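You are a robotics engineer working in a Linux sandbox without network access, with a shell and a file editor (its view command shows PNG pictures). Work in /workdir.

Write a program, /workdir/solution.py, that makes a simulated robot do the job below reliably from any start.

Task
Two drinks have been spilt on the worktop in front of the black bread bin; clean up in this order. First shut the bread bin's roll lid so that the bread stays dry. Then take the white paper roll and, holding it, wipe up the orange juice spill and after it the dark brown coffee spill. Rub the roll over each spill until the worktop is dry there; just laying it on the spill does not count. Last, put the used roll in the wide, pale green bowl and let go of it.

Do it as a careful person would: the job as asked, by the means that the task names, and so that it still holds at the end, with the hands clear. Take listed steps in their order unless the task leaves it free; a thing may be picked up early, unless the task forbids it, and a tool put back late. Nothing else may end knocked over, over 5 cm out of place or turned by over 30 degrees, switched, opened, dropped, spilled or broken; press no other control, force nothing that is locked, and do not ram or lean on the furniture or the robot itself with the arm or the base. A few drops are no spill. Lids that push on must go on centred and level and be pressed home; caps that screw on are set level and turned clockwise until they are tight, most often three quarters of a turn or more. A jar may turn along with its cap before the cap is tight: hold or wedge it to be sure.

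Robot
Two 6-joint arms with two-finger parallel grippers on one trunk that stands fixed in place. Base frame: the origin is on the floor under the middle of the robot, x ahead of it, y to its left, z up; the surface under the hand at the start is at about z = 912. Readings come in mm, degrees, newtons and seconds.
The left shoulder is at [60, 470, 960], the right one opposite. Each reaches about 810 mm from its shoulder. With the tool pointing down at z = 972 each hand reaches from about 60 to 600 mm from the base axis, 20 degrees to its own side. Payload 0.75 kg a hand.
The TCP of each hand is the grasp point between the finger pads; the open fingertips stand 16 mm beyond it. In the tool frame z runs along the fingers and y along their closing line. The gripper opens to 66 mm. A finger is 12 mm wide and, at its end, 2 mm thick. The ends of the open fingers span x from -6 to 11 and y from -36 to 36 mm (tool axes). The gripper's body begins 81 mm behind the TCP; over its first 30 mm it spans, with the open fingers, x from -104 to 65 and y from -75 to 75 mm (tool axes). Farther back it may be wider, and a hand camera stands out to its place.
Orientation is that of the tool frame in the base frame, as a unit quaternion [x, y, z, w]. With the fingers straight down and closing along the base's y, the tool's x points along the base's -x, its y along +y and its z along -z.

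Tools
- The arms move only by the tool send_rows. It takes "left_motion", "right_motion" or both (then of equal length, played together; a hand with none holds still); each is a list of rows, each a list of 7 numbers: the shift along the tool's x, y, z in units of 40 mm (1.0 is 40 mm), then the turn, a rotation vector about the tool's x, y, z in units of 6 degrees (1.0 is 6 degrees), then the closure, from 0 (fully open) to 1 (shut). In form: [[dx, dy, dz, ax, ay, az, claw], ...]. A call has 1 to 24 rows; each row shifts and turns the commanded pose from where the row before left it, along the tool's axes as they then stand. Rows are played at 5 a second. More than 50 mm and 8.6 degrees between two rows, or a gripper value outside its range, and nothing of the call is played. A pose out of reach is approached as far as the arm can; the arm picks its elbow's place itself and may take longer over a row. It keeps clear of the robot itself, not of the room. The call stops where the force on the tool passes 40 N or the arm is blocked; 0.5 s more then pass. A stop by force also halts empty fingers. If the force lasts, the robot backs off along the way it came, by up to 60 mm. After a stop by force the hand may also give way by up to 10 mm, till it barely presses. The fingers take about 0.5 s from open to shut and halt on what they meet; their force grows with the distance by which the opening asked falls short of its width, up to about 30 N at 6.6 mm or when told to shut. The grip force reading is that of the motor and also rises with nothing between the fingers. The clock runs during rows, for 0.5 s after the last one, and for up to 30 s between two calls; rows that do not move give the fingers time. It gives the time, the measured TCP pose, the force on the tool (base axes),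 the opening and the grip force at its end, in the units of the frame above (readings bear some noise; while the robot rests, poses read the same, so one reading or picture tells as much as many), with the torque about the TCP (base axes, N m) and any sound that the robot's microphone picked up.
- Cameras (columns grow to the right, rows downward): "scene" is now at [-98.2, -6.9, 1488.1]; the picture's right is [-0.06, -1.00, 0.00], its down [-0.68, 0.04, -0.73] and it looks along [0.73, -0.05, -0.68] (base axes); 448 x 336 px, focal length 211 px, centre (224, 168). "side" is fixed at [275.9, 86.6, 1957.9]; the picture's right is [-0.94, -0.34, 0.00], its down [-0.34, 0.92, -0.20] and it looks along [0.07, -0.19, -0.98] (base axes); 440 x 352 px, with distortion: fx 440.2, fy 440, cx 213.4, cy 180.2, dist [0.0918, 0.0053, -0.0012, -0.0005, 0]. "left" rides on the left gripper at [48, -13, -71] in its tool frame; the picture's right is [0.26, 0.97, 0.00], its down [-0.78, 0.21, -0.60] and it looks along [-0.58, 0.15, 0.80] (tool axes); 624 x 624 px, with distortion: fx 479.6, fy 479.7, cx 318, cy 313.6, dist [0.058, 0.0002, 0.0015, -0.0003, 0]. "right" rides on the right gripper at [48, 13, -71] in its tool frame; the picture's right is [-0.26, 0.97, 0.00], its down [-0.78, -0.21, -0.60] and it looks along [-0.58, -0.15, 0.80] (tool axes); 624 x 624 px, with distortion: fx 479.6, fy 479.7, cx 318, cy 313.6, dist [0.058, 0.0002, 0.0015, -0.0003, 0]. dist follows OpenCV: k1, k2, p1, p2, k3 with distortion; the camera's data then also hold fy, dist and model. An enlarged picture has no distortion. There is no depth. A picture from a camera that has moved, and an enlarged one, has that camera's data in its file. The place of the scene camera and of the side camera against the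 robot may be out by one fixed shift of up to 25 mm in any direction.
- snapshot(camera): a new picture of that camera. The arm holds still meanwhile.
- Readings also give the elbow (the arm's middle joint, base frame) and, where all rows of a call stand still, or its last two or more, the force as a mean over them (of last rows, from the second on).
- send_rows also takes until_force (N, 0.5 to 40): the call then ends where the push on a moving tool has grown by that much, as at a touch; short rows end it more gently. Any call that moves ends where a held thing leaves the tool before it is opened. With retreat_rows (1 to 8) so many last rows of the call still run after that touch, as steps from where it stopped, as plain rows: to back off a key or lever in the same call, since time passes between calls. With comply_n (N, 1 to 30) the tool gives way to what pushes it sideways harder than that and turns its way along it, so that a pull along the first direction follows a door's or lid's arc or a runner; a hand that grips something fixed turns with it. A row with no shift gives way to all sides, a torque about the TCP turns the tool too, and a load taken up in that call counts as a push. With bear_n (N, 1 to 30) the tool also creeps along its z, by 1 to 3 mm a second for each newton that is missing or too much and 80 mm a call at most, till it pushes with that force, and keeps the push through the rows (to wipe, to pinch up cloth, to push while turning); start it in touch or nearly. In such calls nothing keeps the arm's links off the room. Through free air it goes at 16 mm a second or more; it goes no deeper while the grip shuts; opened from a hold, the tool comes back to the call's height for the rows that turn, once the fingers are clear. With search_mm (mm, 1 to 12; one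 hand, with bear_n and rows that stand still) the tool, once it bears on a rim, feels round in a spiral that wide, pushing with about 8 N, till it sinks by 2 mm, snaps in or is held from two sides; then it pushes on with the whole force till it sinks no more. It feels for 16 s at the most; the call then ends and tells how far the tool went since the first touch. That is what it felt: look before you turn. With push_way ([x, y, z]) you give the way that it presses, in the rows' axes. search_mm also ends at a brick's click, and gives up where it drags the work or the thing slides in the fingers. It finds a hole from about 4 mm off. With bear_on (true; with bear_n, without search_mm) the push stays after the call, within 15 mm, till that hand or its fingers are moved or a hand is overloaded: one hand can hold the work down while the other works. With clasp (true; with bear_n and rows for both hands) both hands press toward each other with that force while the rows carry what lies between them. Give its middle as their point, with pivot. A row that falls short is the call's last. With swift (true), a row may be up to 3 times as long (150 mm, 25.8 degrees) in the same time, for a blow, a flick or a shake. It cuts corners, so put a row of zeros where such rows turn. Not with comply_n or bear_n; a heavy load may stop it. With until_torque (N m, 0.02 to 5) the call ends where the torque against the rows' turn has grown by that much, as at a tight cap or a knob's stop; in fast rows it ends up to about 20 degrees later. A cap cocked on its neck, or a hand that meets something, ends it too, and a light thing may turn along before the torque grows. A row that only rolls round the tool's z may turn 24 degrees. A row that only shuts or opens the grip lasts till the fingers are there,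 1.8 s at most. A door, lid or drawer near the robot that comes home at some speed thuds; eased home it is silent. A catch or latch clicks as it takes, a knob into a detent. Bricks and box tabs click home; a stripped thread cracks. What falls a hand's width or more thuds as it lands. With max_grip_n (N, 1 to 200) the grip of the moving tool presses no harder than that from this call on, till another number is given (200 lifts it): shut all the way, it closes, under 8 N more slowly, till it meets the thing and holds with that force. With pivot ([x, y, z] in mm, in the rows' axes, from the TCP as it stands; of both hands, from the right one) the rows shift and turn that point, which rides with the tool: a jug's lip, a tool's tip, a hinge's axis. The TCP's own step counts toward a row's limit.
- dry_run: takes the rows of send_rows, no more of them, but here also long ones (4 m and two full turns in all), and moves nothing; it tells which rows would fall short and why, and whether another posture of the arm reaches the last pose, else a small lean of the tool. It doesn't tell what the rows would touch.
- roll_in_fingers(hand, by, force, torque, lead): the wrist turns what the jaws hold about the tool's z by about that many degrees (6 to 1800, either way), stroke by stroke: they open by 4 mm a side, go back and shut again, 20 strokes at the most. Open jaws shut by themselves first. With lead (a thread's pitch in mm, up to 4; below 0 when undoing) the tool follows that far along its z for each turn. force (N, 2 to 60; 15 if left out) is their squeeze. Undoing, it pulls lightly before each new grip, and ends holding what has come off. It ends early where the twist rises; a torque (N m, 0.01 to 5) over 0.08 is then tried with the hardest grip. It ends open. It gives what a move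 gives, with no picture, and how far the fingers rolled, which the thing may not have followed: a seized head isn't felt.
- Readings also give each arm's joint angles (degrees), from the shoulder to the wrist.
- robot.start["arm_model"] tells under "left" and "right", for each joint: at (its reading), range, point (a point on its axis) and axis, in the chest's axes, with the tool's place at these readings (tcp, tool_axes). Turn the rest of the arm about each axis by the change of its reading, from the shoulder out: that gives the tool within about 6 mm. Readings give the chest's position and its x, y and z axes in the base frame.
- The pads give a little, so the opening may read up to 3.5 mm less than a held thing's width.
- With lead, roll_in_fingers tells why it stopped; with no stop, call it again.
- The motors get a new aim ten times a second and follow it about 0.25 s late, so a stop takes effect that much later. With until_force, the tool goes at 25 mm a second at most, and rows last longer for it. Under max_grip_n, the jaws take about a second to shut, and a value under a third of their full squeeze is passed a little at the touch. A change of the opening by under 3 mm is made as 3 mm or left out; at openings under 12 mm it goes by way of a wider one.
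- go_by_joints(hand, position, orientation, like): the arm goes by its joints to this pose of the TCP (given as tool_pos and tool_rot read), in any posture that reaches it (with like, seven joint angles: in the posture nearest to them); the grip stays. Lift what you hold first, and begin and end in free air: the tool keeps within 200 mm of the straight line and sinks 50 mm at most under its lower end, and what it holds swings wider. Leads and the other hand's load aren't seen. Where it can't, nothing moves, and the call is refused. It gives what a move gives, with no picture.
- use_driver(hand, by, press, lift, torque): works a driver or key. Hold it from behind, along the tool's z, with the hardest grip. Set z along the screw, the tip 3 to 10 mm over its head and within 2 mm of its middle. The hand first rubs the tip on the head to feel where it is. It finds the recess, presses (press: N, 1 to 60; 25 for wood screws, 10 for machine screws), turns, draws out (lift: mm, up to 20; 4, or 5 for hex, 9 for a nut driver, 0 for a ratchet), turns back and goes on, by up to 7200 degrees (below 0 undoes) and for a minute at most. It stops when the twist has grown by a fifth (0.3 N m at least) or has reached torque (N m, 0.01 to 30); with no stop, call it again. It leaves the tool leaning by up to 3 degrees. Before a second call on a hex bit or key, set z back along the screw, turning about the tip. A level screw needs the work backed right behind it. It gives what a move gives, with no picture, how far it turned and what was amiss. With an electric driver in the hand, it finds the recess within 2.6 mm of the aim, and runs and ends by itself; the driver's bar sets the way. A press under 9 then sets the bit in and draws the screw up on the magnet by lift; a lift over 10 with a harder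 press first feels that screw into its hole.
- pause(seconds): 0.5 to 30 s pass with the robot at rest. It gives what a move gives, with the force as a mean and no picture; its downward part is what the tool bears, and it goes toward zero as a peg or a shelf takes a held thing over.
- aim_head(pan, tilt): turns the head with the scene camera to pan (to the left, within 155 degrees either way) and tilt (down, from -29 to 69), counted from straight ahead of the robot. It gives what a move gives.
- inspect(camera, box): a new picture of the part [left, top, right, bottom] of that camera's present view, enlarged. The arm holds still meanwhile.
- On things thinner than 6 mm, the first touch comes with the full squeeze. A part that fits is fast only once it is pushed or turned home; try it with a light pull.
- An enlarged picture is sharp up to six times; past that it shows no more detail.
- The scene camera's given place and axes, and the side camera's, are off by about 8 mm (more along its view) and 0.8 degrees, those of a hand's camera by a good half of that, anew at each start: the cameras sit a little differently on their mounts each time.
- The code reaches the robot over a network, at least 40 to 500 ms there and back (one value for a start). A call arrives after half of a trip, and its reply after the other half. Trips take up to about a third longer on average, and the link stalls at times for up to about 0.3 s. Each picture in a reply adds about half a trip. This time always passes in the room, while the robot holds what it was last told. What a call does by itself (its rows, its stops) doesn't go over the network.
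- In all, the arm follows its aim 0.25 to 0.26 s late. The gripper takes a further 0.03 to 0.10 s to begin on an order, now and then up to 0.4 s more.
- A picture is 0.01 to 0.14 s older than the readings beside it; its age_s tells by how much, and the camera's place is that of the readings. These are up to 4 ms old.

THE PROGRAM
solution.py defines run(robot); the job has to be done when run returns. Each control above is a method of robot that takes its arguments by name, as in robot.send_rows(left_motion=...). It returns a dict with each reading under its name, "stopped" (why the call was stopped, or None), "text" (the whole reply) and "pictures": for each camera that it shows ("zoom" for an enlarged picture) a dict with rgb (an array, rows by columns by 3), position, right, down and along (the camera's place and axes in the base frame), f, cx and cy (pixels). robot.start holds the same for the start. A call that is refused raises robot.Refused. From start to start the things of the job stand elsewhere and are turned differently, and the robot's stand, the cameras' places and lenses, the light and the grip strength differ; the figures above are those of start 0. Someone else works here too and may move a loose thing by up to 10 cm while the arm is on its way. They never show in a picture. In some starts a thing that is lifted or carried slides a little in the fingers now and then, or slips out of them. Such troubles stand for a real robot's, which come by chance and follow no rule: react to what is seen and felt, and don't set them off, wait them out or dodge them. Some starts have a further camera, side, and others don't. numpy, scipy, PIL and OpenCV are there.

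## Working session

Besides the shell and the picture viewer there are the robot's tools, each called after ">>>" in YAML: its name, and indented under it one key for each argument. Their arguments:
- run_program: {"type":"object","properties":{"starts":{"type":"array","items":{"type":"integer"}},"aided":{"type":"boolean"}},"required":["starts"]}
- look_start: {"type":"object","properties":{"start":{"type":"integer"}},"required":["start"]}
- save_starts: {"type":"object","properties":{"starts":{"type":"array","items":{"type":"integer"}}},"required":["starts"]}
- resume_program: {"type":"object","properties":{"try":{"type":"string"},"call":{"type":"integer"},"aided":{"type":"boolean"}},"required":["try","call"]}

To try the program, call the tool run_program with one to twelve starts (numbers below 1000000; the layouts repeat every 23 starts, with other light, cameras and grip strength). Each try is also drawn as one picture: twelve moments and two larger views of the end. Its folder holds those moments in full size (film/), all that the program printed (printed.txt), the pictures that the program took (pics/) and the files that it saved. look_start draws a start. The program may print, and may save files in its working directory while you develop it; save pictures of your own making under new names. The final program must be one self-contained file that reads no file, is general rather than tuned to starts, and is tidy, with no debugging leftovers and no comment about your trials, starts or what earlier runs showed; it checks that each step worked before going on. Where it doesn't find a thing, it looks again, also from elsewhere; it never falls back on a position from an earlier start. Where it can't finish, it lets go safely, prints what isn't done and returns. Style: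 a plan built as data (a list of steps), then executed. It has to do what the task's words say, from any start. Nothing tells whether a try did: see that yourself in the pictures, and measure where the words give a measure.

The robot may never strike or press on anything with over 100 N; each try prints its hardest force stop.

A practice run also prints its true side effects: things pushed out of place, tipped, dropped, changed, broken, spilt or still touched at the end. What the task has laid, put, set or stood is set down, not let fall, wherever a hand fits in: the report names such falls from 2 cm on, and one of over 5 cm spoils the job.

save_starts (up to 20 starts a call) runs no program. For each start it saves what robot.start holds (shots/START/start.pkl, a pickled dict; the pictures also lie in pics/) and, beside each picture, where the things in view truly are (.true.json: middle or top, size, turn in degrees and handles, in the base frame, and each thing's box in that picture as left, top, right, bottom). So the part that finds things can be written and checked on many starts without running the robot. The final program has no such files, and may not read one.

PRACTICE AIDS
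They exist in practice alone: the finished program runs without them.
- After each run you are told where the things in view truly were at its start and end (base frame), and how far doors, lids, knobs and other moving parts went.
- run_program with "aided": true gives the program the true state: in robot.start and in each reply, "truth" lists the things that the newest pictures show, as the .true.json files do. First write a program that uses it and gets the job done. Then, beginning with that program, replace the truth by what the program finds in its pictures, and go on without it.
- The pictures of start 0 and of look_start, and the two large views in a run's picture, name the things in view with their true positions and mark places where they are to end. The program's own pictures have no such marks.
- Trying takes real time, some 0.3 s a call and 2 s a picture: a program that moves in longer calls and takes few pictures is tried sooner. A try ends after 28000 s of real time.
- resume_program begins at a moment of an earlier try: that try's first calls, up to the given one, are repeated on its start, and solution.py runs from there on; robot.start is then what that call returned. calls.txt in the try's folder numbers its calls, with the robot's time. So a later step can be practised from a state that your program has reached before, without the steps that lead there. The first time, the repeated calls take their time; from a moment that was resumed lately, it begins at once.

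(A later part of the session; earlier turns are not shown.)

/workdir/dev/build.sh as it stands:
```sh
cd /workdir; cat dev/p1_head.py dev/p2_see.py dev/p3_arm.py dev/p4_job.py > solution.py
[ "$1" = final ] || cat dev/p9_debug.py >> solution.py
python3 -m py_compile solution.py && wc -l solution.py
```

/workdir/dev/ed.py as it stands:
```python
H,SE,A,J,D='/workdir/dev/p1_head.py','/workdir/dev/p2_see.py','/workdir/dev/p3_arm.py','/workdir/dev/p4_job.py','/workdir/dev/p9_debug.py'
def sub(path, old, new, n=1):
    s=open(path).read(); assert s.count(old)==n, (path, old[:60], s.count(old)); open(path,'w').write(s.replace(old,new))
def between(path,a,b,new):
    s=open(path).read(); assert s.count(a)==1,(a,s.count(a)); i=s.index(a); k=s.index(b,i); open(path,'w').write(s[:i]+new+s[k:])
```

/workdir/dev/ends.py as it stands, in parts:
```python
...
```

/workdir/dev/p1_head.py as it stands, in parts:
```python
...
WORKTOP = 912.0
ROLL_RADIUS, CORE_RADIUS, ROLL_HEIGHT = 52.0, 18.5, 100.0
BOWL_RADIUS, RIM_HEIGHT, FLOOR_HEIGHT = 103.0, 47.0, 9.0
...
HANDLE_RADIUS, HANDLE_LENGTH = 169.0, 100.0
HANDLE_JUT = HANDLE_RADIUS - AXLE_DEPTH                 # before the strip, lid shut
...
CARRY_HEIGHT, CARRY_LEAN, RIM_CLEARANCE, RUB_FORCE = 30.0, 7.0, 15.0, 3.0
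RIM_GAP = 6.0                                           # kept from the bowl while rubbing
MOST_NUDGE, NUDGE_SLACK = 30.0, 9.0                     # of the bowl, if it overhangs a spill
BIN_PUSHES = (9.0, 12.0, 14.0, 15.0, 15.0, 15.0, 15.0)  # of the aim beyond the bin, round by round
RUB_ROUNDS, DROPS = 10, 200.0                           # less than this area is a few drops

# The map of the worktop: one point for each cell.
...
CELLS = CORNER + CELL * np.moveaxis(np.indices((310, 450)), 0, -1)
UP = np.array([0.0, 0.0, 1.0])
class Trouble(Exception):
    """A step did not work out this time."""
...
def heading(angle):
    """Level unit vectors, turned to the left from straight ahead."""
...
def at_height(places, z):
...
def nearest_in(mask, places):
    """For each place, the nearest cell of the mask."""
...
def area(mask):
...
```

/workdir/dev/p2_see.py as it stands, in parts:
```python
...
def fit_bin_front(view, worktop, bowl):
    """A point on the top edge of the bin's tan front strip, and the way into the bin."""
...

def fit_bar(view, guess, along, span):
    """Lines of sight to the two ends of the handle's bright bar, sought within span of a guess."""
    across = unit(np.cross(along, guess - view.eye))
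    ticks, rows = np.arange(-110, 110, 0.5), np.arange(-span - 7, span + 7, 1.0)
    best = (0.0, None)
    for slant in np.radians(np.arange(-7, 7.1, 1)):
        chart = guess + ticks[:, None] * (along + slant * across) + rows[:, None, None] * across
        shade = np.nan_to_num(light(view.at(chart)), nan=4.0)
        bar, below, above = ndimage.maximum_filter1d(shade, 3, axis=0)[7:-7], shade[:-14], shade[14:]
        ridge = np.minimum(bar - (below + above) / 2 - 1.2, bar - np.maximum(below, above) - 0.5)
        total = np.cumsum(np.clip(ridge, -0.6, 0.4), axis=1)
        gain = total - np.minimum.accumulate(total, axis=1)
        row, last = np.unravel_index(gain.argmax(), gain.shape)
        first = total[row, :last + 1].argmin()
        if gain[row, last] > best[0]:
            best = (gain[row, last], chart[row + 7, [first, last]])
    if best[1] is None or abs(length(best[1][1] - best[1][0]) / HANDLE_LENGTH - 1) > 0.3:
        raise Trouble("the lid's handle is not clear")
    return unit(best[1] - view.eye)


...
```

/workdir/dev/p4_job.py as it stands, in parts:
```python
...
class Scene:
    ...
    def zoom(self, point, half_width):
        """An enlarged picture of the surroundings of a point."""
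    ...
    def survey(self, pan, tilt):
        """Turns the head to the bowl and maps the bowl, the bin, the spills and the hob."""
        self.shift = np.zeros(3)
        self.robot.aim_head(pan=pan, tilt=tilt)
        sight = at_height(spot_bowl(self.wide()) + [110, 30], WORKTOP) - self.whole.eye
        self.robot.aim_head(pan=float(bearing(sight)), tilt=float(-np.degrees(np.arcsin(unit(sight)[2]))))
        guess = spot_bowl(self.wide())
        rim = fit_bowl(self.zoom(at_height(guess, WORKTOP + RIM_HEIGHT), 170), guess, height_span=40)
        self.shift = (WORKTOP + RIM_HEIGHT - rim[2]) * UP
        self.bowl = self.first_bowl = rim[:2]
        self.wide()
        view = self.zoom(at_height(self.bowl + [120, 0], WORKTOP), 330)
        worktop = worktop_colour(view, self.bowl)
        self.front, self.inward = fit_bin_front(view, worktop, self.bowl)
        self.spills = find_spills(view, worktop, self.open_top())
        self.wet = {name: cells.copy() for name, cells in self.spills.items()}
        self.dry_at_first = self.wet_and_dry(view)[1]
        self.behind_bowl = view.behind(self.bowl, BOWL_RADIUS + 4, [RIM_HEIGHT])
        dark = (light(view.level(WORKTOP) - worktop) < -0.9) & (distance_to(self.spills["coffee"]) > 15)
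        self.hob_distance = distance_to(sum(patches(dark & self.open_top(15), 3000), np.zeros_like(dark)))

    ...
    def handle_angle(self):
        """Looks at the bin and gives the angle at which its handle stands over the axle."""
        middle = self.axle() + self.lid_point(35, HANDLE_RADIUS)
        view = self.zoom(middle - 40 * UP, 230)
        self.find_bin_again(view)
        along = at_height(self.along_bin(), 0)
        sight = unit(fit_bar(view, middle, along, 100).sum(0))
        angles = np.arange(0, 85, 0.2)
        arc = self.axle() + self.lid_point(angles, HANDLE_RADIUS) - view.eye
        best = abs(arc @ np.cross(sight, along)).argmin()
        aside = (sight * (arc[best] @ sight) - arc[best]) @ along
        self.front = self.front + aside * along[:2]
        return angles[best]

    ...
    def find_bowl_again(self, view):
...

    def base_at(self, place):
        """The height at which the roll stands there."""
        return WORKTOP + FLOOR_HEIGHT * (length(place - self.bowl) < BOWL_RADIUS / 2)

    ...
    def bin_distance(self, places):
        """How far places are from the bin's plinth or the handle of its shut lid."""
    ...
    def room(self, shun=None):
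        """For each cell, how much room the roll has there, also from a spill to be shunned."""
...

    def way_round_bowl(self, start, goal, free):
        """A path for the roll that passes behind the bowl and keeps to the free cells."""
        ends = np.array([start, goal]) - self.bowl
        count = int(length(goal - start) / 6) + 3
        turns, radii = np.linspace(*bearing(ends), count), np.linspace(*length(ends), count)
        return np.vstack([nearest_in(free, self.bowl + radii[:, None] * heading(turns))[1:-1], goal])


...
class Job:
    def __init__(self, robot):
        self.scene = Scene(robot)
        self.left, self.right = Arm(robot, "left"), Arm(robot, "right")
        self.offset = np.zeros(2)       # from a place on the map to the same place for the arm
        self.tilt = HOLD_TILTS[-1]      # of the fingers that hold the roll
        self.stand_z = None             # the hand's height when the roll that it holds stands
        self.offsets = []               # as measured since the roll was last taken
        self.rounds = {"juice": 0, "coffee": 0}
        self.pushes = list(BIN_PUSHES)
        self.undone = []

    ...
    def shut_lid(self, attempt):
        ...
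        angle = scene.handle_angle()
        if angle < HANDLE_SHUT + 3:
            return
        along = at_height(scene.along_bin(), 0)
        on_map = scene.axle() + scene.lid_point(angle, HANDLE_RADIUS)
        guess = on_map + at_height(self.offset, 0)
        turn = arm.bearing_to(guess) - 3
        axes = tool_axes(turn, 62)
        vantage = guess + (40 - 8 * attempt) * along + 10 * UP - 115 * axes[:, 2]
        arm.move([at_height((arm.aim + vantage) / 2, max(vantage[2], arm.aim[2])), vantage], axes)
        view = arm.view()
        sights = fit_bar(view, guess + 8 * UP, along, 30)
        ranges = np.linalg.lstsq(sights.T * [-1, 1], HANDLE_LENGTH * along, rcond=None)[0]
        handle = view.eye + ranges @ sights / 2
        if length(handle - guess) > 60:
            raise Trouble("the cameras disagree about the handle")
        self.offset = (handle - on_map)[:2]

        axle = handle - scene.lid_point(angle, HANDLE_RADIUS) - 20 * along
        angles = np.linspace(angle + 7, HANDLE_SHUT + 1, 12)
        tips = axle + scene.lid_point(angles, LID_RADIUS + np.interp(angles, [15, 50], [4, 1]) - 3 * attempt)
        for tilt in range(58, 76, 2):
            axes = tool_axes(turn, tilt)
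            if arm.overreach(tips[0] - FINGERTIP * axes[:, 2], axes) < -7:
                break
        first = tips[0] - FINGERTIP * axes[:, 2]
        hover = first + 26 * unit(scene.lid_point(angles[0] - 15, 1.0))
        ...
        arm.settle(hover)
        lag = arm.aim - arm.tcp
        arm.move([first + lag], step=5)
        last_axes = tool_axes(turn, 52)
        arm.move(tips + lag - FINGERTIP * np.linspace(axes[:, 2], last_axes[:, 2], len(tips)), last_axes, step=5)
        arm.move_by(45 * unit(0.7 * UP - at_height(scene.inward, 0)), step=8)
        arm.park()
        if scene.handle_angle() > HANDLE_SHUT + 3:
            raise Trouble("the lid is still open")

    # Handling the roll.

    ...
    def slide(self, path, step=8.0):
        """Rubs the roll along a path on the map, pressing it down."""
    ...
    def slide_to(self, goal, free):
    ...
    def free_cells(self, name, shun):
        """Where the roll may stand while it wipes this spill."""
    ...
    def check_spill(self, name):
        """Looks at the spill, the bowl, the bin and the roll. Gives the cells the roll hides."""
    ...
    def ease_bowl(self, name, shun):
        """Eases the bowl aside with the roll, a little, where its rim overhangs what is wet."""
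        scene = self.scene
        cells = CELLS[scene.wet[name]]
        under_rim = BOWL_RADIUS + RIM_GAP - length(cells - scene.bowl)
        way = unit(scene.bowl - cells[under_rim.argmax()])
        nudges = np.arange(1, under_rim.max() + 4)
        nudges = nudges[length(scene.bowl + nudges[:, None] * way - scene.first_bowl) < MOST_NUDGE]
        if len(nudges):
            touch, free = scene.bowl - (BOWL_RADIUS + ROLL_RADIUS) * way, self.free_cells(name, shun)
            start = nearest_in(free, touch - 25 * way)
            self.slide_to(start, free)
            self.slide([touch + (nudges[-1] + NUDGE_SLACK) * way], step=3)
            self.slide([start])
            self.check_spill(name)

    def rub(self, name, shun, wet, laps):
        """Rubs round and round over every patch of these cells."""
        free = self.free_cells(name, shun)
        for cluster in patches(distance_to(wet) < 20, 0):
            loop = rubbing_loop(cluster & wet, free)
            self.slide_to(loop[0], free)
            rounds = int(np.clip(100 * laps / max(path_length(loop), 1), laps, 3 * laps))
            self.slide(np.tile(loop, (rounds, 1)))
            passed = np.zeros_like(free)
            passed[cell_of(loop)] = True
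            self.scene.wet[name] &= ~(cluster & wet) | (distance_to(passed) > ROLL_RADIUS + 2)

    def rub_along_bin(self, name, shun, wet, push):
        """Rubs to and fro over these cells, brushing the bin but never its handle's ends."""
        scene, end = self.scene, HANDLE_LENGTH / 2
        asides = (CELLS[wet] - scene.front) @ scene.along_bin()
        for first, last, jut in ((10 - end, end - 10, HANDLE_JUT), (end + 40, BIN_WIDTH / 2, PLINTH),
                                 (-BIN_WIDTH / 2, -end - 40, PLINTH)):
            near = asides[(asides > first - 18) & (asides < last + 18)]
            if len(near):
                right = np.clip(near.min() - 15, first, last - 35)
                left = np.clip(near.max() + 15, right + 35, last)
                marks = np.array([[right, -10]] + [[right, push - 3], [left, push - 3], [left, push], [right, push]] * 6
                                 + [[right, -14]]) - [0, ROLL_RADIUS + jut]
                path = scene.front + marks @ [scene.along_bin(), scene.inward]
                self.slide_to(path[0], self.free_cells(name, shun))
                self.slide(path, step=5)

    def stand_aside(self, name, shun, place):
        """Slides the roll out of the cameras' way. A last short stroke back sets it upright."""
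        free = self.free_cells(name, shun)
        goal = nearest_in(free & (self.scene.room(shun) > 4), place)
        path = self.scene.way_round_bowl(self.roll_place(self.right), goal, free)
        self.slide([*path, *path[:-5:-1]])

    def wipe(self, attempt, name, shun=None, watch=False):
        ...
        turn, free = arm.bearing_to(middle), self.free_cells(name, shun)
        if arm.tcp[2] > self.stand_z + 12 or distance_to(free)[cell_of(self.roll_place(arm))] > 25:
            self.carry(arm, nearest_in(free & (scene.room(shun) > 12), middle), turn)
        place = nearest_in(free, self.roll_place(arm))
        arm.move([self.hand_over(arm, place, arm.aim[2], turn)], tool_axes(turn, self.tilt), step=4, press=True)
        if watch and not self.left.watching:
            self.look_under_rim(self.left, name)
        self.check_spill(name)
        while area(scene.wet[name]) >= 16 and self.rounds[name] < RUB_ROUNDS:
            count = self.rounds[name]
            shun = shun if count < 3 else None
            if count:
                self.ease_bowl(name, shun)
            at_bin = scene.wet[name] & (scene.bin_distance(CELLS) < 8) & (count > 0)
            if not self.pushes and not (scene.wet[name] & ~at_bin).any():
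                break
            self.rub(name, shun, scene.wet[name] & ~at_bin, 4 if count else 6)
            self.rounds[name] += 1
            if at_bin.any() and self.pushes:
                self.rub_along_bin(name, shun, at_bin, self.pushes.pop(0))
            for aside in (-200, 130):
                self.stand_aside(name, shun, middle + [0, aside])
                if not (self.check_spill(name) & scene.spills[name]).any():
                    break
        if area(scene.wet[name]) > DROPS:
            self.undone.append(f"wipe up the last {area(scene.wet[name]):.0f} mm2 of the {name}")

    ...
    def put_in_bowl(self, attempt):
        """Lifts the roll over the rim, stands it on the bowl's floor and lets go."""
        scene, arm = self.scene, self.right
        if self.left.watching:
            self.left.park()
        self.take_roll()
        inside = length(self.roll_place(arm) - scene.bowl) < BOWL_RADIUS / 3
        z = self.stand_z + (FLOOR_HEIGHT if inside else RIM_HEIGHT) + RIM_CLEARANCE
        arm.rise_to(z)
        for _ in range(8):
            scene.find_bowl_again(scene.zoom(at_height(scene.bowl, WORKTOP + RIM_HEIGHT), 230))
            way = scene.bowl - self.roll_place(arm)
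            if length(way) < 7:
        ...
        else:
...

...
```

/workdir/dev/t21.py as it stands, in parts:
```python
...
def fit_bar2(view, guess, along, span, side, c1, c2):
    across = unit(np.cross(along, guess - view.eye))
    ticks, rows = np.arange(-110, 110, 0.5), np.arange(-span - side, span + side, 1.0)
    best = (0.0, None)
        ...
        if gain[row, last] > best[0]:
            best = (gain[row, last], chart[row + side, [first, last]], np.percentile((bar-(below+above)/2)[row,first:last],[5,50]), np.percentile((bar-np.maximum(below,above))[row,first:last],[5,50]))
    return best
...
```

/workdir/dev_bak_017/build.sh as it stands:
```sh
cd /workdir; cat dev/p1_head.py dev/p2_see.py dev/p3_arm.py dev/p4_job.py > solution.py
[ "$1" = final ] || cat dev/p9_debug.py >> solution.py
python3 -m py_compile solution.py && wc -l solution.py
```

View /workdir/dev/m1.png

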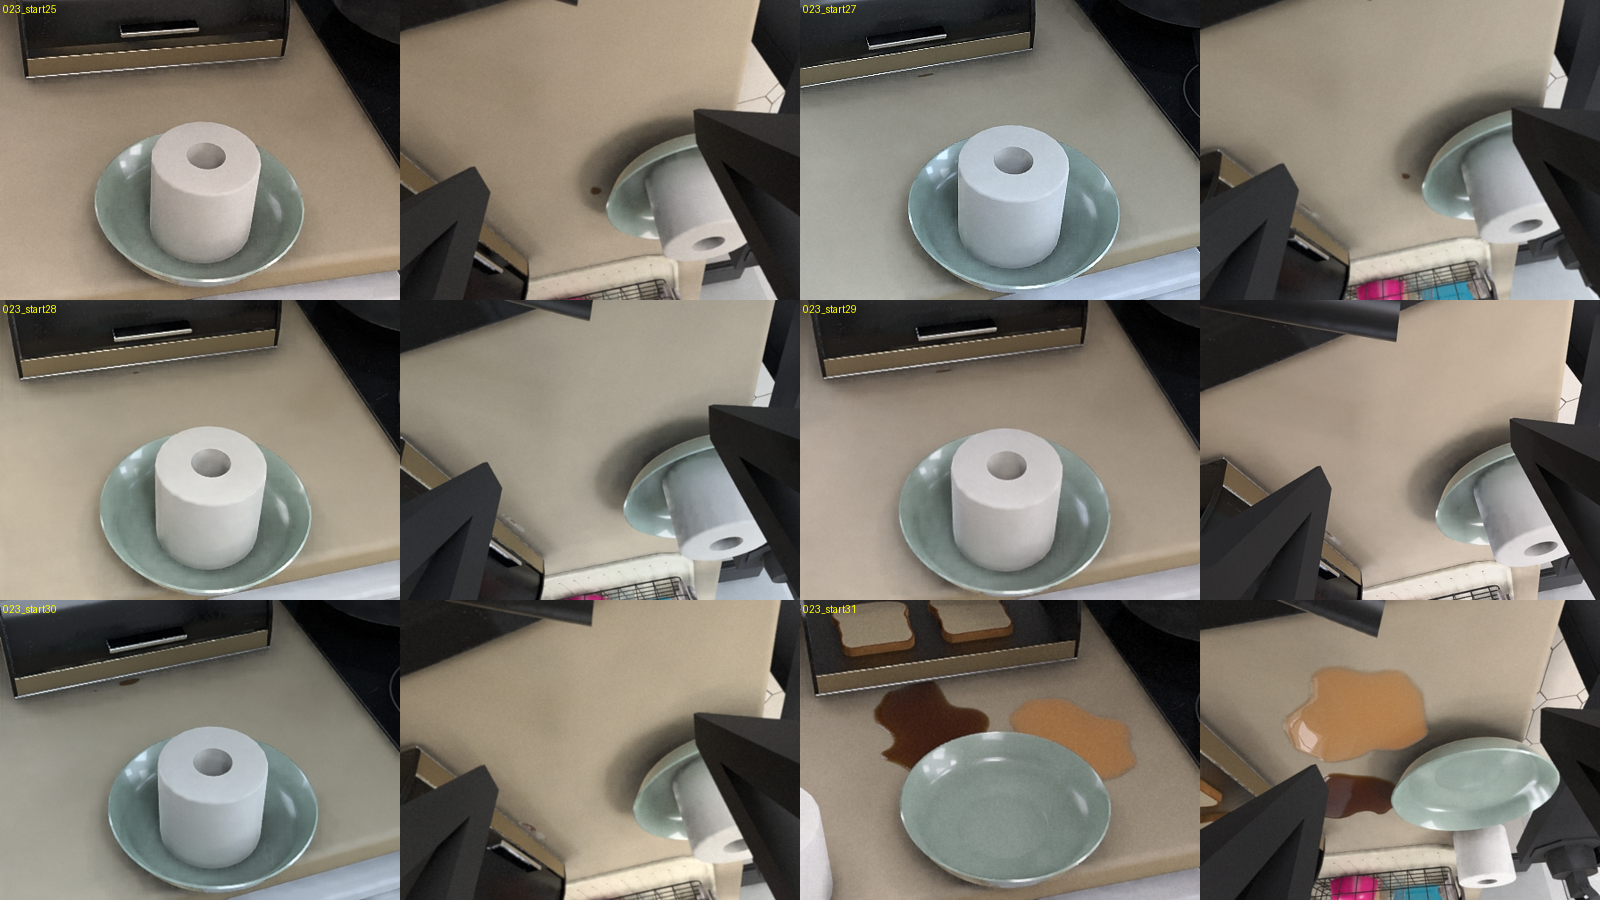

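```bash
cd /workdir; rm -rf dev_bak_023; cp -r dev dev_bak_023; cd dev; cat > e30.py <<'E'
from ed import *
# 1. the handle's bar
sub(SE,'''def fit_bar(view, guess, along, span):
    """Lines of sight to the two ends of the handle's bright bar, sought within span of a guess."""
''','''def fit_bar(view, guess, along, span, side, step):
    """Lines of sight to the two ends of the handle's bar, sought within span of a guess.

    The bar is brighter by at least step than what lies this far to either side of it.
    """
''')
sub(SE,"np.arange(-span - 7, span + 7, 1.0)","np.arange(-span - side, span + side, 1.0)")
sub(SE,'''        bar, below, above = ndimage.maximum_filter1d(shade, 3, axis=0)[7:-7], shade[:-14], shade[14:]
        ridge = np.minimum(bar - (below + above) / 2 - 1.2, bar - np.maximum(below, above) - 0.5)
''','''        bar = ndimage.maximum_filter1d(shade, 3, axis=0)[side:-side]
        below, above = shade[:-2 * side], shade[2 * side:]
        ridge = np.minimum(bar - (below + above) / 2 - 1.2, bar - np.maximum(below, above) - step)
''')
sub(SE,"chart[row + 7, [first, last]]","chart[row + side, [first, last]]")
sub(J,"fit_bar(view, middle, along, 100)","fit_bar(view, middle, along, 100, side=7, step=0.5)")
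sub(J,"fit_bar(view, guess + 8 * UP, along, 30)","fit_bar(view, guess + 8 * UP, along, 30, side=5, step=0.9)")
sub(J,"        self.offset = (handle - on_map)[:2]\n\n","\n")
sub(J,'''            raise Trouble("the lid is still open")
''','''            raise Trouble("the lid is still open")
        self.offset = (handle - on_map)[:2]
''')
sub(J,"vantage = guess + (40 - 8 * attempt) * along","vantage = guess + (40 - 12 * attempt) * along")
# 2. transfers keep off the handle
sub(J,'''    def way_round_bowl(self, start, goal, free):
        """A path for the roll that passes behind the bowl and keeps to the free cells."""
''','''    def off_handle(self, places):
        """These places for the roll, drawn back so far that it can pass the lid's handle."""
        excess = (places - self.front) @ self.inward + ROLL_RADIUS + HANDLE_JUT + HANDLE_GAP
        return places - np.multiply.outer(np.maximum(excess, 0), self.inward)

    def way_round_bowl(self, start, goal, free):
        """A path for the roll that passes behind the bowl and keeps to the free cells."""
''')
sub(J,"        return np.vstack([nearest_in(free, self.bowl + radii[:, None] * heading(turns))[1:-1], goal])",
'''        path = self.off_handle(self.bowl + radii[:, None] * heading(turns))
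        return np.vstack([nearest_in(free, path)[:-1], goal])''')
sub(J,"goal = nearest_in(free & (self.scene.room(shun) > 4), place)","goal = nearest_in(free & (self.scene.room(shun) > 4), self.scene.off_handle(place))")
sub(H,'''RIM_GAP = 6.0                                           # kept from the bowl while rubbing
''','''RIM_GAP, HANDLE_GAP = 6.0, 12.0                         # kept from the bowl, and when passing the bin
''')
# 3. pushes
sub(H,'''BIN_PUSHES = (9.0, 12.0, 14.0, 15.0, 15.0, 15.0, 15.0)  # of the aim beyond the bin, round by round
RUB_ROUNDS, DROPS = 10, 200.0                           # less than this area is a few drops
''','''BIN_PUSHES = (9.0, 13.0, 16.0, 19.0, 22.0, 25.0)        # of the aim beyond the bin's first place
RUB_ROUNDS = 10
SPECK, DROP, DROPS = 16.0, 50.0, 200.0                  # wet areas
''')
sub(J,'''        self.front, self.inward = fit_bin_front(view, worktop, self.bowl)
''','''        self.front, self.inward = fit_bin_front(view, worktop, self.bowl)
        self.first_front = self.front
''')
between(J,"    def rub_along_bin(","        asides = ",'''    def rub_along_bin(self, name, shun, wet):
        """Rubs to and fro over these cells, brushing the bin but never its handle's ends.

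        Each call goes a little farther in, so that the bin gives way. Once it resists, none follows.
        """
        scene, end = self.scene, HANDLE_LENGTH / 2
        push = max(self.pushes[0] - (scene.front - scene.first_front) @ scene.inward, 4)
        later, self.pushes = self.pushes[1:], ()
''')
sub(J,'''                self.slide(path, step=5)

''','''                self.slide(path, step=5)
        self.pushes = later

''')
sub(J,"self.pushes = list(BIN_PUSHES)","self.pushes = BIN_PUSHES")
# 4. the bowl's nudge, and the order of the spills
between(J,"        if len(nudges):\n","    def rub(self",'''        if not len(nudges):
            return
        goal, free = scene.bowl + nudges[-1] * way, self.free_cells(name, shun)
        start = nearest_in(free, scene.bowl - (BOWL_RADIUS + ROLL_RADIUS + 25) * way)
        self.slide_to(start, free)
        aim = goal - (BOWL_RADIUS + ROLL_RADIUS - NUDGE_SLACK) * way
        for _ in range(4):
            self.slide([aim], step=3)
            scene.look_at_bowl()
            short = (goal - scene.bowl) @ way
            if short < 1.5:
                break
            aim = aim + min(short + 1, 6) * way
        self.slide([start])
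        self.check_spill(name)

''')
sub(J,'''    def base_at(self''','''    def look_at_bowl(self):
        self.find_bowl_again(self.zoom(at_height(self.bowl, WORKTOP + RIM_HEIGHT), 230))

    def base_at(self''')
sub(J,"scene.find_bowl_again(scene.zoom(at_height(scene.bowl, WORKTOP + RIM_HEIGHT), 230))","scene.look_at_bowl()",2)
between(J,"        while area(scene.wet[name]) >= 16","            for aside in",'''        while area(scene.wet[name]) >= SPECK and self.rounds[name] < RUB_ROUNDS:
            count = self.rounds[name]
            if count:
                self.ease_bowl(name, shun)
            at_bin = scene.wet[name] & (scene.bin_distance(CELLS) < 8) & (count > 0)
            in_open, go_on_at_bin = scene.wet[name] & ~at_bin, area(at_bin) > DROP and self.pushes
            if not (in_open.any() or go_on_at_bin):
                break
            self.rub(name, shun if count < 3 else None, in_open, 4 if count else 6)
            self.rounds[name] += 1
            if go_on_at_bin:
                self.rub_along_bin(name, shun, at_bin)
''')
E
python3 e30.py; cd ..; bash dev/build.sh
```

```text
1197 solution.py
```

```bash
cd /workdir; python3 dev/lg.py 023_start27 26 46; grep -h "stopped" runs/023_start27/log.txt | head -2 | cut -c1-600
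```

```text
 26 t[394 -9 962]0,149 p[340 -220 935]0,0
< fit_roll [401 -5] 0 
> grasp right [401 -5] 26 
 28 r 16 tcp [388 -64 1103] aim [389 -65 1109] F [4 7 7] gap 65.8 
< fit_core [399 -8 1010] 
 30 r 6 tcp [409 -48 1061] aim [410 -47 1063] F [2 4 8] gap 65.8 
< fit_core [397 -6 1009] 
 32 r 4 tcp [416 -37 1033] aim [415 -36 1036] F [3 3 6] gap 65.8 
< fit_core [396 -6 1010] 
 34 r 8 tcp [422 -26 1006] aim [421 -24 1010] F [-3 -5 2] gap 65.8 
 35 r 4 tcp [422 -26 1007] aim [421 -24 1010] F [-2 -4 -2] gap 37.1 ['stops so far: 1 the hardest at 40 N' 'stopped in row 1 (right hand): the force on the tool passed it
!!!! take the paper roll: stopped: stopped in row 1 (right hand): the force on the tool passed its limit at 40 N (the readings are from after the stop); the commanded pos
<run_path>.Trouble: stopped: stopped in row 1 (right hand): the force on the tool passed its limit at 40 N (the readings are from after the stop); the commanded pose is n
> recover 
 36 r 4 tcp [422 -26 1007] aim [422 -26 1007] F [2 1 1] gap 66.1 ['stops so far: 1 the hardest at 40 N'] 
 37 r 8 tcp [410 -40 1039] aim [409 -41 1058] F [0 -0 -9] gap 66.1 ['stops so far: 1 the hardest at 40 N'] 
 38 r 16 tcp [301 -472 1185] aim [300 -470 1190] F [2 1 -6] gap 66.1 ['stops so far: 1 the hardest at 40 N'] 
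 39 r 0 tcp [301 -470 1185] aim [300 -470 1190] F [0 -2 -1] gap 66.1 ['stops so far: 1 the hardest at 40 N'] 
 40 l 3 tcp [303 470 1188] aim [300 470 1190] F [10 0 12] gap 66.1 ['stops so far: 1 the hardest at 40 N'] 
 41 l 0 tcp [302 470 1186] aim [300 470 1190] F [8 1 13] gap 66.1 ['stops so far: 1 the hardest at 40 N'] 
< recover off [-6 -4] z bowl [350 -211] front [618 -216] 0 {j14912 c12776} 
> take_roll 1 
 42 t[395 -8 962]0,144 p[340 -220 935]0,0
< fit_roll [402 -4] 0 
> grasp right [402 -4] 26 
 44 r 16 tcp [391 -63 1102] aim [390 -64 1109] F [5 7 8] gap 66.1 ['stops so far: 1 the hardest at 40 N'] 
< fit_core [403 -2 1004] 
 46 r 7 tcp [411 -41 1055] aim [413 -41 1058] F [1 3 8] gap 66.1 ['stops so far: 1 the hardest at 40 N'] 
   35 r 4  t 48.3 tcp [422.2, -26.1, 1007.1] aim [ 421.9  -24.7 1010.8] F [-2.7, -4.9, -2.5] gap 37.1 ['stops so far: 1, the hardest at 40 N', 'stopped in row 1 (right hand): the force on the tool passed its limit at 40 N (the readings are from after the stop); the commanded pose is now the measured one'] stopped in row 1 (right hand): the force on the tool passed its limit at 40 N (the readings are from after the stop); the commanded pose is now the measured one
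!!!! take the paper roll: stopped: stopped in row 1 (right hand): the force on the tool passed its limit at 40 N (the readings are from after the stop); the commanded pose is now the measured one
```

>>> run_program:
  starts: [31,50,48,53]
  aided: true

```text
start 31: the program ran to its end; ended at 538 s after 225 calls; force stops 0; side effects: none; picture: runs/024_start31/film.png
truly, at the start (base frame, mm): bread bin roll middle [822.0, -175.0, 1076.0], turned to 48.0 degrees (shut 0.0, open 68.0); toilet roll middle [362.0, 62.0, 962.0], turned 86.0 degrees; pasta bowl4 top [390.0, -170.0, 919.0], turned 0.0 degrees; checked tea towel middle [418.0, 390.0, 982.0], its own corners [[427.0, 264.0, 931.0], [443.0, 476.0, 920.0], [399.0, 515.0, 969.0], [411.0, 284.0, 941.0]], 25% lying open; pasta bowl middle [390.0, -170.0, 935.0], turned 0.0 degrees; food tub middle [535.0, 463.0, 978.0], turned 0.0 degrees; food tub middle [535.0, 465.0, 961.0], turned 0.0 degrees; glass middle [588.0, 303.0, 978.0], turned 0.0 degrees; washing machine power button middle [299.0, -289.0, 776.0], slid to -0.0 (shut 0.0, open 2.0); dish rack middle [627.0, 395.0, 976.0], turned 0.0 degrees; washing machine program dial middle [291.0, -66.0, 776.0], turned to -0.0 degrees (shut 0.0, open 315.0); washing machine start button middle [299.0, -344.0, 776.0], slid to -0.0 (shut 0.0, open 2.0); mixing bowl middle [700.0, 467.0, 983.0], turned 0.0 degrees
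truly, at the end (base frame, mm): bread bin roll middle [725.0, -172.0, 1037.0], turned to -0.0 degrees (shut 0.0, open 68.0); toilet roll middle [360.0, -147.0, 973.0], turned 51.0 degrees; pasta bowl4 top [375.0, -150.0, 919.0], turned 3.0 degrees; checked tea towel middle [418.0, 390.0, 982.0], its own corners [[427.0, 264.0, 931.0], [443.0, 476.0, 920.0], [399.0, 515.0, 969.0], [411.0, 284.0, 941.0]], 25% lying open; food tub middle [535.0, 463.0, 978.0], turned 0.0 degrees; food tub middle [535.0, 465.0, 961.0], turned 0.0 degrees; glass middle [588.0, 303.0, 978.0], turned 0.0 degrees; oven function knob middle [318.0, -550.0, 788.0], turned to 0.0 degrees (shut 0.0, open 270.0); pasta bowl middle [375.0, -150.0, 935.0], turned 3.0 degrees; dish rack middle [627.0, 395.0, 976.0], turned 0.0 degrees; mixing bowl middle [700.0, 467.0, 983.0], turned 0.0 degrees
truly, parts that move: bread bin roll turns from 0 (shut) to 68 (open) degrees: 48 at the start, -0 to 48.9 on the way, -0 at the end; washing machine power button slides from 0 (shut) to 2 (open) mm: -0 at the start, -0 to -0 on the way, -0 at the end; washing machine program dial turns from 0 (shut) to 315 (open) degrees: -0 at the start, -0 to -0 on the way, -0 at the end; washing machine start button slides from 0 (shut) to 2 (open) mm: -0 at the start, -0 to -0 on the way, -0 at the end; oven function knob turns from 0 (shut) to 270 (open) degrees: 0 at the start, 0 to 0 on the way, 0 at the end; oven temperature knob turns from 0 (shut) to 260 (open) degrees: 0 at the start, 0 to 0 on the way, 0 at the end; left wall socket switch turns from -7 (shut) to 7 (open) degrees: 7 at the start, 7 to 7 on the way, 7 at the end; washing machine soap drawer slides from 0 (shut) to 200 (open) mm: 0 at the start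, 0 to 0 on the way, 0 at the end
wipe up the juice: the roll slipped out
Done.

start 50: the program ran to its end; ended at 502 s after 183 calls; force stops 1, the hardest at 40 N; side effects: none; picture: runs/024_start50/film.png
truly, at the start (base frame, mm): bread bin roll middle [772.0, -225.0, 1076.0], turned to 48.0 degrees (shut 0.0, open 68.0); toilet roll middle [394.0, -9.0, 962.0], turned 149.0 degrees; pasta bowl4 top [340.0, -220.0, 919.0], turned 0.0 degrees; checked tea towel middle [368.0, 340.0, 982.0], its own corners [[377.0, 214.0, 931.0], [393.0, 426.0, 920.0], [349.0, 465.0, 969.0], [361.0, 234.0, 941.0]], 25% lying open; pasta bowl middle [340.0, -220.0, 935.0], turned 0.0 degrees; food tub middle [485.0, 413.0, 978.0], turned 0.0 degrees; food tub middle [485.0, 415.0, 961.0], turned 0.0 degrees; glass middle [538.0, 253.0, 978.0], turned 0.0 degrees; dish rack middle [577.0, 345.0, 976.0], turned 0.0 degrees; dish brush middle [677.0, 595.0, 1030.0], turned 1.0 degrees; mixing bowl middle [650.0, 417.0, 983.0], turned 0.0 degrees; washing machine start button middle [249.0, -394.0, 776.0], slid to -0.0 (shut 0.0, open 2.0); bottle brush middle [720.0, 553.0, 1032.0], turned 0.0 degrees
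truly, at the end (base frame, mm): bread bin roll middle [678.0, -219.0, 1037.0], turned to -0.0 degrees (shut 0.0, open 68.0); toilet roll middle [326.0, -205.0, 969.0], turned 113.0 degrees; pasta bowl4 top [330.0, -207.0, 919.0], turned 0.0 degrees; checked tea towel middle [368.0, 340.0, 982.0], its own corners [[377.0, 214.0, 931.0], [393.0, 426.0, 920.0], [349.0, 465.0, 969.0], [361.0, 234.0, 941.0]], 25% lying open; food tub middle [485.0, 413.0, 978.0], turned 0.0 degrees; food tub middle [485.0, 415.0, 961.0], turned 0.0 degrees; pasta bowl middle [330.0, -207.0, 935.0], turned 0.0 degrees; glass middle [538.0, 253.0, 978.0], turned 0.0 degrees; dish rack middle [577.0, 345.0, 976.0], turned 0.0 degrees; mixing bowl middle [650.0, 417.0, 983.0], turned 0.0 degrees; oven function knob middle [268.0, -600.0, 788.0], turned to 0.0 degrees (shut 0.0, open 270.0); large frying pan middle [592.0, -580.0, 954.0], turned 154.0 degrees
truly, parts that move: bread bin roll turns from 0 (shut) to 68 (open) degrees: 48 at the start, -0 to 48 on the way, -0 at the end; washing machine start button slides from 0 (shut) to 2 (open) mm: -0 at the start, -0 to -0 on the way, -0 at the end; oven function knob turns from 0 (shut) to 270 (open) degrees: 0 at the start, 0 to 0 on the way, 0 at the end; washing machine power button slides from 0 (shut) to 2 (open) mm: -0 at the start, -0 to -0 on the way, -0 at the end; oven temperature knob turns from 0 (shut) to 260 (open) degrees: 0 at the start, 0 to 0 on the way, 0 at the end; left wall socket switch turns from -7 (shut) to 7 (open) degrees: 7 at the start, 7 to 7 on the way, 7 at the end; right wall socket switch turns from -7 (shut) to 7 (open) degrees: 7 at the start, 7 to 7 on the way, 7 at the end; washing machine soap drawer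 slides from 0 (shut) to 200 (open) mm: 0 at the start, 0 to 0 on the way, 0 at the end
wipe up the coffee: stopped: stopped in row 10 (right hand): the force on the tool passed its limit at 40 N (the readings are from after the stop); the commanded pose is now the measured one
Done.

start 48: the program ran to its end; ended at 551 s after 203 calls; force stops 2, the hardest at 40 N; side effects: none; picture: runs/024_start48/film.png
truly, at the start (base frame, mm): bread bin roll middle [822.0, -175.0, 1076.0], turned to 48.0 degrees (shut 0.0, open 68.0); toilet roll middle [366.0, 52.0, 962.0], turned 174.0 degrees; pasta bowl4 top [397.0, -162.0, 919.0], turned 83.0 degrees; checked tea towel middle [418.0, 390.0, 982.0], its own corners [[427.0, 264.0, 931.0], [443.0, 476.0, 920.0], [399.0, 515.0, 969.0], [411.0, 284.0, 941.0]], 25% lying open; pasta bowl middle [397.0, -162.0, 935.0], turned 83.0 degrees; food tub middle [535.0, 463.0, 978.0], turned 0.0 degrees; food tub middle [535.0, 465.0, 961.0], turned 0.0 degrees; glass middle [588.0, 303.0, 978.0], turned 0.0 degrees; washing machine power button middle [299.0, -289.0, 776.0], slid to -0.0 (shut 0.0, open 2.0); dish rack middle [627.0, 395.0, 976.0], turned 0.0 degrees; washing machine start button middle [299.0, -344.0, 776.0], slid to -0.0 (shut 0.0, open 2.0); washing machine program dial middle [291.0, -66.0, 776.0], turned to -0.0 degrees (shut 0.0, open 315.0); mixing bowl middle [700.0, 467.0, 983.0], turned 0.0 degrees
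truly, at the end (base frame, mm): bread bin roll middle [729.0, -170.0, 1037.0], turned to -0.0 degrees (shut 0.0, open 68.0); toilet roll middle [377.0, -157.0, 969.0], turned 128.0 degrees; pasta bowl4 top [375.0, -153.0, 919.0], turned 82.0 degrees; checked tea towel middle [418.0, 390.0, 982.0], its own corners [[427.0, 264.0, 931.0], [443.0, 476.0, 920.0], [399.0, 515.0, 969.0], [411.0, 284.0, 941.0]], 25% lying open; food tub middle [535.0, 463.0, 978.0], turned 0.0 degrees; food tub middle [535.0, 465.0, 961.0], turned 0.0 degrees; glass middle [588.0, 303.0, 978.0], turned 0.0 degrees; oven function knob middle [318.0, -550.0, 788.0], turned to 0.0 degrees (shut 0.0, open 270.0); pasta bowl middle [375.0, -153.0, 935.0], turned 82.0 degrees; dish rack middle [627.0, 395.0, 976.0], turned 0.0 degrees
truly, parts that move: bread bin roll turns from 0 (shut) to 68 (open) degrees: 48 at the start, -0 to 48.1 on the way, -0 at the end; washing machine power button slides from 0 (shut) to 2 (open) mm: -0 at the start, -0 to -0 on the way, -0 at the end; washing machine start button slides from 0 (shut) to 2 (open) mm: -0 at the start, -0 to -0 on the way, -0 at the end; washing machine program dial turns from 0 (shut) to 315 (open) degrees: -0 at the start, -0 to -0 on the way, -0 at the end; oven function knob turns from 0 (shut) to 270 (open) degrees: 0 at the start, 0 to 0 on the way, 0 at the end; oven temperature knob turns from 0 (shut) to 260 (open) degrees: 0 at the start, 0 to 0 on the way, 0 at the end; left wall socket switch turns from -7 (shut) to 7 (open) degrees: 7 at the start, 7 to 7 on the way, 7 at the end; washing machine soap drawer slides from 0 (shut) to 200 (open) mm: 0 at the start, 0 to 0 on the way, 0 at the end
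wipe up the coffee: stopped: stopped in row 19 (right hand): the force on the tool passed its limit at 40 N (the readings are from after the stop); the commanded pose is now the measured one
wipe up the coffee: stopped: stopped in row 16 (right hand): the force on the tool passed its limit at 40 N (the readings are from after the stop); the commanded pose is now the measured one
Done.

start 53: the program ran to its end; ended at 570 s after 205 calls; force stops 0; side effects: none; picture: runs/024_start53/film.png
truly, at the start (base frame, mm): bread bin roll middle [772.0, -225.0, 1076.0], turned to 48.0 degrees (shut 0.0, open 68.0); toilet roll middle [428.0, 3.0, 964.0], turned 87.0 degrees; pasta bowl4 top [340.0, -220.0, 919.0], turned 0.0 degrees; checked tea towel middle [368.0, 340.0, 982.0], its own corners [[377.0, 214.0, 931.0], [393.0, 426.0, 920.0], [349.0, 465.0, 969.0], [361.0, 234.0, 941.0]], 25% lying open; pasta bowl middle [340.0, -220.0, 935.0], turned 0.0 degrees; food tub middle [485.0, 413.0, 978.0], turned 0.0 degrees; food tub middle [485.0, 415.0, 961.0], turned 0.0 degrees; glass middle [538.0, 253.0, 978.0], turned 0.0 degrees; dish rack middle [577.0, 345.0, 976.0], turned 0.0 degrees; dish brush middle [677.0, 595.0, 1030.0], turned 1.0 degrees; mixing bowl middle [650.0, 417.0, 983.0], turned 0.0 degrees; bottle brush middle [720.0, 553.0, 1032.0], turned 0.0 degrees
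truly, at the end (base frame, mm): bread bin roll middle [678.0, -221.0, 1037.0], turned to -0.0 degrees (shut 0.0, open 68.0); toilet roll middle [327.0, -206.0, 969.0], turned 40.0 degrees; pasta bowl4 top [330.0, -206.0, 919.0], turned 2.0 degrees; checked tea towel middle [368.0, 340.0, 982.0], its own corners [[377.0, 214.0, 931.0], [393.0, 426.0, 920.0], [349.0, 465.0, 969.0], [361.0, 234.0, 941.0]], 25% lying open; food tub middle [485.0, 413.0, 978.0], turned 0.0 degrees; food tub middle [485.0, 415.0, 961.0], turned 0.0 degrees; pasta bowl middle [330.0, -206.0, 935.0], turned 2.0 degrees; glass middle [538.0, 253.0, 978.0], turned 0.0 degrees; dish rack middle [577.0, 345.0, 976.0], turned 0.0 degrees; mixing bowl middle [650.0, 417.0, 983.0], turned 0.0 degrees; oven function knob middle [268.0, -600.0, 788.0], turned to 0.0 degrees (shut 0.0, open 270.0); large frying pan middle [592.0, -580.0, 954.0], turned 154.0 degrees
truly, parts that move: bread bin roll turns from 0 (shut) to 68 (open) degrees: 48 at the start, -0 to 48 on the way, -0 at the end; oven function knob turns from 0 (shut) to 270 (open) degrees: 0 at the start, 0 to 0 on the way, 0 at the end; washing machine start button slides from 0 (shut) to 2 (open) mm: -0 at the start, -0 to -0 on the way, -0 at the end; washing machine power button slides from 0 (shut) to 2 (open) mm: -0 at the start, -0 to -0 on the way, -0 at the end; oven temperature knob turns from 0 (shut) to 260 (open) degrees: 0 at the start, 0 to 0 on the way, 0 at the end; left wall socket switch turns from -7 (shut) to 7 (open) degrees: 7 at the start, 7 to 7 on the way, 7 at the end; washing machine soap drawer slides from 0 (shut) to 200 (open) mm: 0 at the start, 0 to 0 on the way, 0 at the end; washing machine program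 dial turns from 0 (shut) to 315 (open) degrees: -0 at the start, -0 to -0 on the way, -0 at the end
Done.
```

```bash
cd /workdir; python3 dev/sm.py 024; python3 dev/ends.py 024; python3 dev/lg.py 024_start31 28 75 | head -90
```

```text
024_start31 [13]shut_lid [30]grasp r36 c c c gap28.2 t1 [47]carry !!54 wipe up the juice: the roll slipped out!! [62]grasp r36 c c c gap30.8 t0 [80]carry 15560/1 R 660/1 660/2 e 660/2 R c12016/1 c12016/2 c6796/1 R c372/1 e B c280/1 e B c280/1 e B c152/1 e B c0/1 [191]put_in_bowl [209]let_go [219]shut_lid !!220 Done.!! maxtilt 5.0
024_start48 [13]shut_lid [29]grasp r36 c c c gap29.4 t0 [39]carry 14700/8 R 308/1 308/0 e 308/2 R c10576/0 c10576/0 c17056/0 R !!101 wipe up the coffee: stopped: stopped in row 19 !! c10356/2 R c116/1 e !!128 wipe up the coffee: stopped: stopped in row 16 !! c112/3 e c108/1 R B c72/1 e B c52/1 e B c0/1 [167]put_in_bowl [187]let_go [197]shut_lid !!198 Done.!! maxtilt 8.0
024_start50 [13]shut_lid [27]grasp r26 c c c gap29.4 t2 [40]carry 14784/3 R 340/5 340/1 e 340/3 R c12864/1 c12864/1 c16256/1 R c336/1 e B c244/3 e B c196/4 e B c156/5 e B c60/1 e B !!145 wipe up the coffee: stopped: stopped in row 10 !! c60/1 e [148]put_in_bowl [166]let_go [177]shut_lid !!178 Done.!! maxtilt 5.0
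024_start53 [13]shut_lid [28]grasp r26 c c c gap28.6 t4 [46]carry 14588/3 R 364/0 364/1 e 364/1 R c12496/0 c12496/1 c16144/0 R c288/1 e B c164/0 e B c188/1 e B c112/1 e B c124/1 e B c100/1 e B c56/1 e [173]put_in_bowl [189]let_go [199]shut_lid !!200 Done.!! maxtilt 4.0
 28 t[362 62 962]0,86 p[390 -170 935]0,0
< handle_angle 9 
< shut_lid off [6 3] z bowl [389 -178] front [656 -179] 1 {j15792 c12016} 
> take_roll 0 
< fit_roll [358 48] 0 
> grasp right [358 48] 36 
 31 r 17 tcp [354 -20 1102] aim [355 -20 1102] F [1 3 6] gap 66.0 
< fit_core [370 66 1006] 
 33 r 7 tcp [378 17 1042] aim [381 20 1053] F [-10 -17 -5] gap 66.0 
 34 r 2 tcp [381 22 1053] aim [382 23 1062] F [-12 -18 -7] gap 66.0 
< fit_core [365 64 1011] 
 36 r 2 tcp [383 30 1038] aim [383 32 1046] F [-7 -13 -2] gap 66.0 
< fit_core [365 65 1011] 
 38 r 9 tcp [391 46 1013] aim [393 48 1021] F [-11 -16 -3] gap 66.0 
 39 r 4 tcp [392 48 1015] aim [393 48 1021] F [-6 -9 -1] gap 31.8 
 40 r 4 tcp [393 48 1014] aim [393 48 1021] F [-3 -6 -0] gap 59.8 
 41 r 1 tcp [392 46 1016] aim [393 48 1027] F [-11 -19 -7] gap 59.8 
 42 r 1 tcp [392 46 1019] aim [393 48 1032] F [-12 -17 -8] gap 59.8 
 43 r 4 tcp [393 47 1021] aim [393 48 1032] F [4 3 5] gap 30.5 
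 44 r 4 tcp [392 47 1022] aim [393 48 1032] F [-9 -12 -3] gap 59.5 
 45 r 1 tcp [392 47 1024] aim [393 48 1036] F [-13 -19 -7] gap 59.5 
 46 r 4 tcp [393 47 1025] aim [393 48 1036] F [-0 -0 3] gap 28.2 
 47 t[366 69 963]1,79 p[390 -170 935]0,0
< fit_roll [366 43] 6 
< grasp off [0 23] z 1025 bowl [388 -178] front [656 -179] 1 {j15792 c12016} 
< take_roll off [0 23] z 1025 bowl [388 -178] front [656 -179] 1 {j15792 c12016} 
> wipe 0 
> carry right [516 -298] 21 
 48 r 2 tcp [393 47 1036] aim [393 48 1051] F [-13 -19 -8] gap 28.0 
 49 r 1 tcp [393 46 1039] aim [393 48 1054] F [-11 -20 -8] gap 28.0 
 50 r 3 tcp [396 52 1036] aim [393 48 1069] F [16 23 4] gap 28.0 
 51 r 3 tcp [395 51 1053] aim [393 48 1088] F [0 -1 -8] gap 28.0 
 52 r 10 tcp [513 7 1075] aim [514 6 1088] F [-22 -23 -13] gap 28.0 
 53 r 10 tcp [592 -88 1050] aim [588 -92 1088] F [29 20 8] gap 28.0 
 54 r 9 tcp [596 -148 1058] aim [590 -211 1088] F [-10 -6 -6] gap 0.0 ['stopped in row 5 (right hand): the held thing left the tool; the commanded pose is now the measure
!!!! wipe up the juice: the roll slipped out 
<run_path>.Trouble: the roll slipped out 
> recover 
 55 r 4 tcp [596 -148 1058] aim [596 -148 1058] F [-9 -4 -4] gap 66.0 
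 56 r 8 tcp [574 -160 1092] aim [571 -165 1104] F [21 14 7] gap 66.0 
 57 r 14 tcp [302 -471 1189] aim [300 -470 1190] F [10 0 9] gap 66.0 
 58 r 0 tcp [300 -470 1188] aim [300 -470 1190] F [-2 -2 -2] gap 66.0 
 59 l 3 tcp [303 469 1188] aim [300 470 1190] F [9 -0 10] gap 66.0 
 60 l 0 tcp [303 470 1186] aim [300 470 1190] F [9 -1 11] gap 66.0 
< recover off [0 23] z 1025 bowl [388 -178] front [656 -179] 1 {j15792 c12016} 
> wipe 1 
 61 t[582 -85 962]0,58 p[390 -170 935]0,0
< fit_roll [577 -92] 0 
> grasp right [577 -92] 36 
 63 r 16 tcp [539 -129 1098] aim [539 -130 1102] F [4 3 8] gap 66.0 
< fit_core [586 -86 1008] 
 65 r 6 tcp [573 -132 1048] aim [576 -131 1058] F [-20 -12 -6] gap 66.0 
 66 r 1 tcp [578 -130 1055] aim [579 -130 1064] F [-22 -14 -9] gap 66.0 
< fit_core [585 -83 1010] 
 68 r 3 tcp [588 -123 1036] aim [589 -120 1046] F [-20 -14 -6] gap 66.0 
< fit_core [586 -82 1010] 
 70 r 9 tcp [602 -110 1011] aim [604 -107 1022] F [-23 -17 -6] gap 66.0 
 71 r 4 tcp [604 -107 1013] aim [604 -107 1022] F [8 6 7] gap 33.0 
 72 r 4 tcp [604 -108 1014] aim [604 -107 1022] F [-8 -6 -1] gap 59.0 
 73 r 1 tcp [603 -108 1017] aim [604 -107 1028] F [-26 -17 -9] gap 59.0 
 74 r 1 tcp [603 -108 1021] aim [604 -107 1031] F [-27 -18 -8] gap 59.0 
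 75 r 4 tcp [605 -108 1021] aim [604 -107 1031] F [13 8 9] gap 28.5 
```

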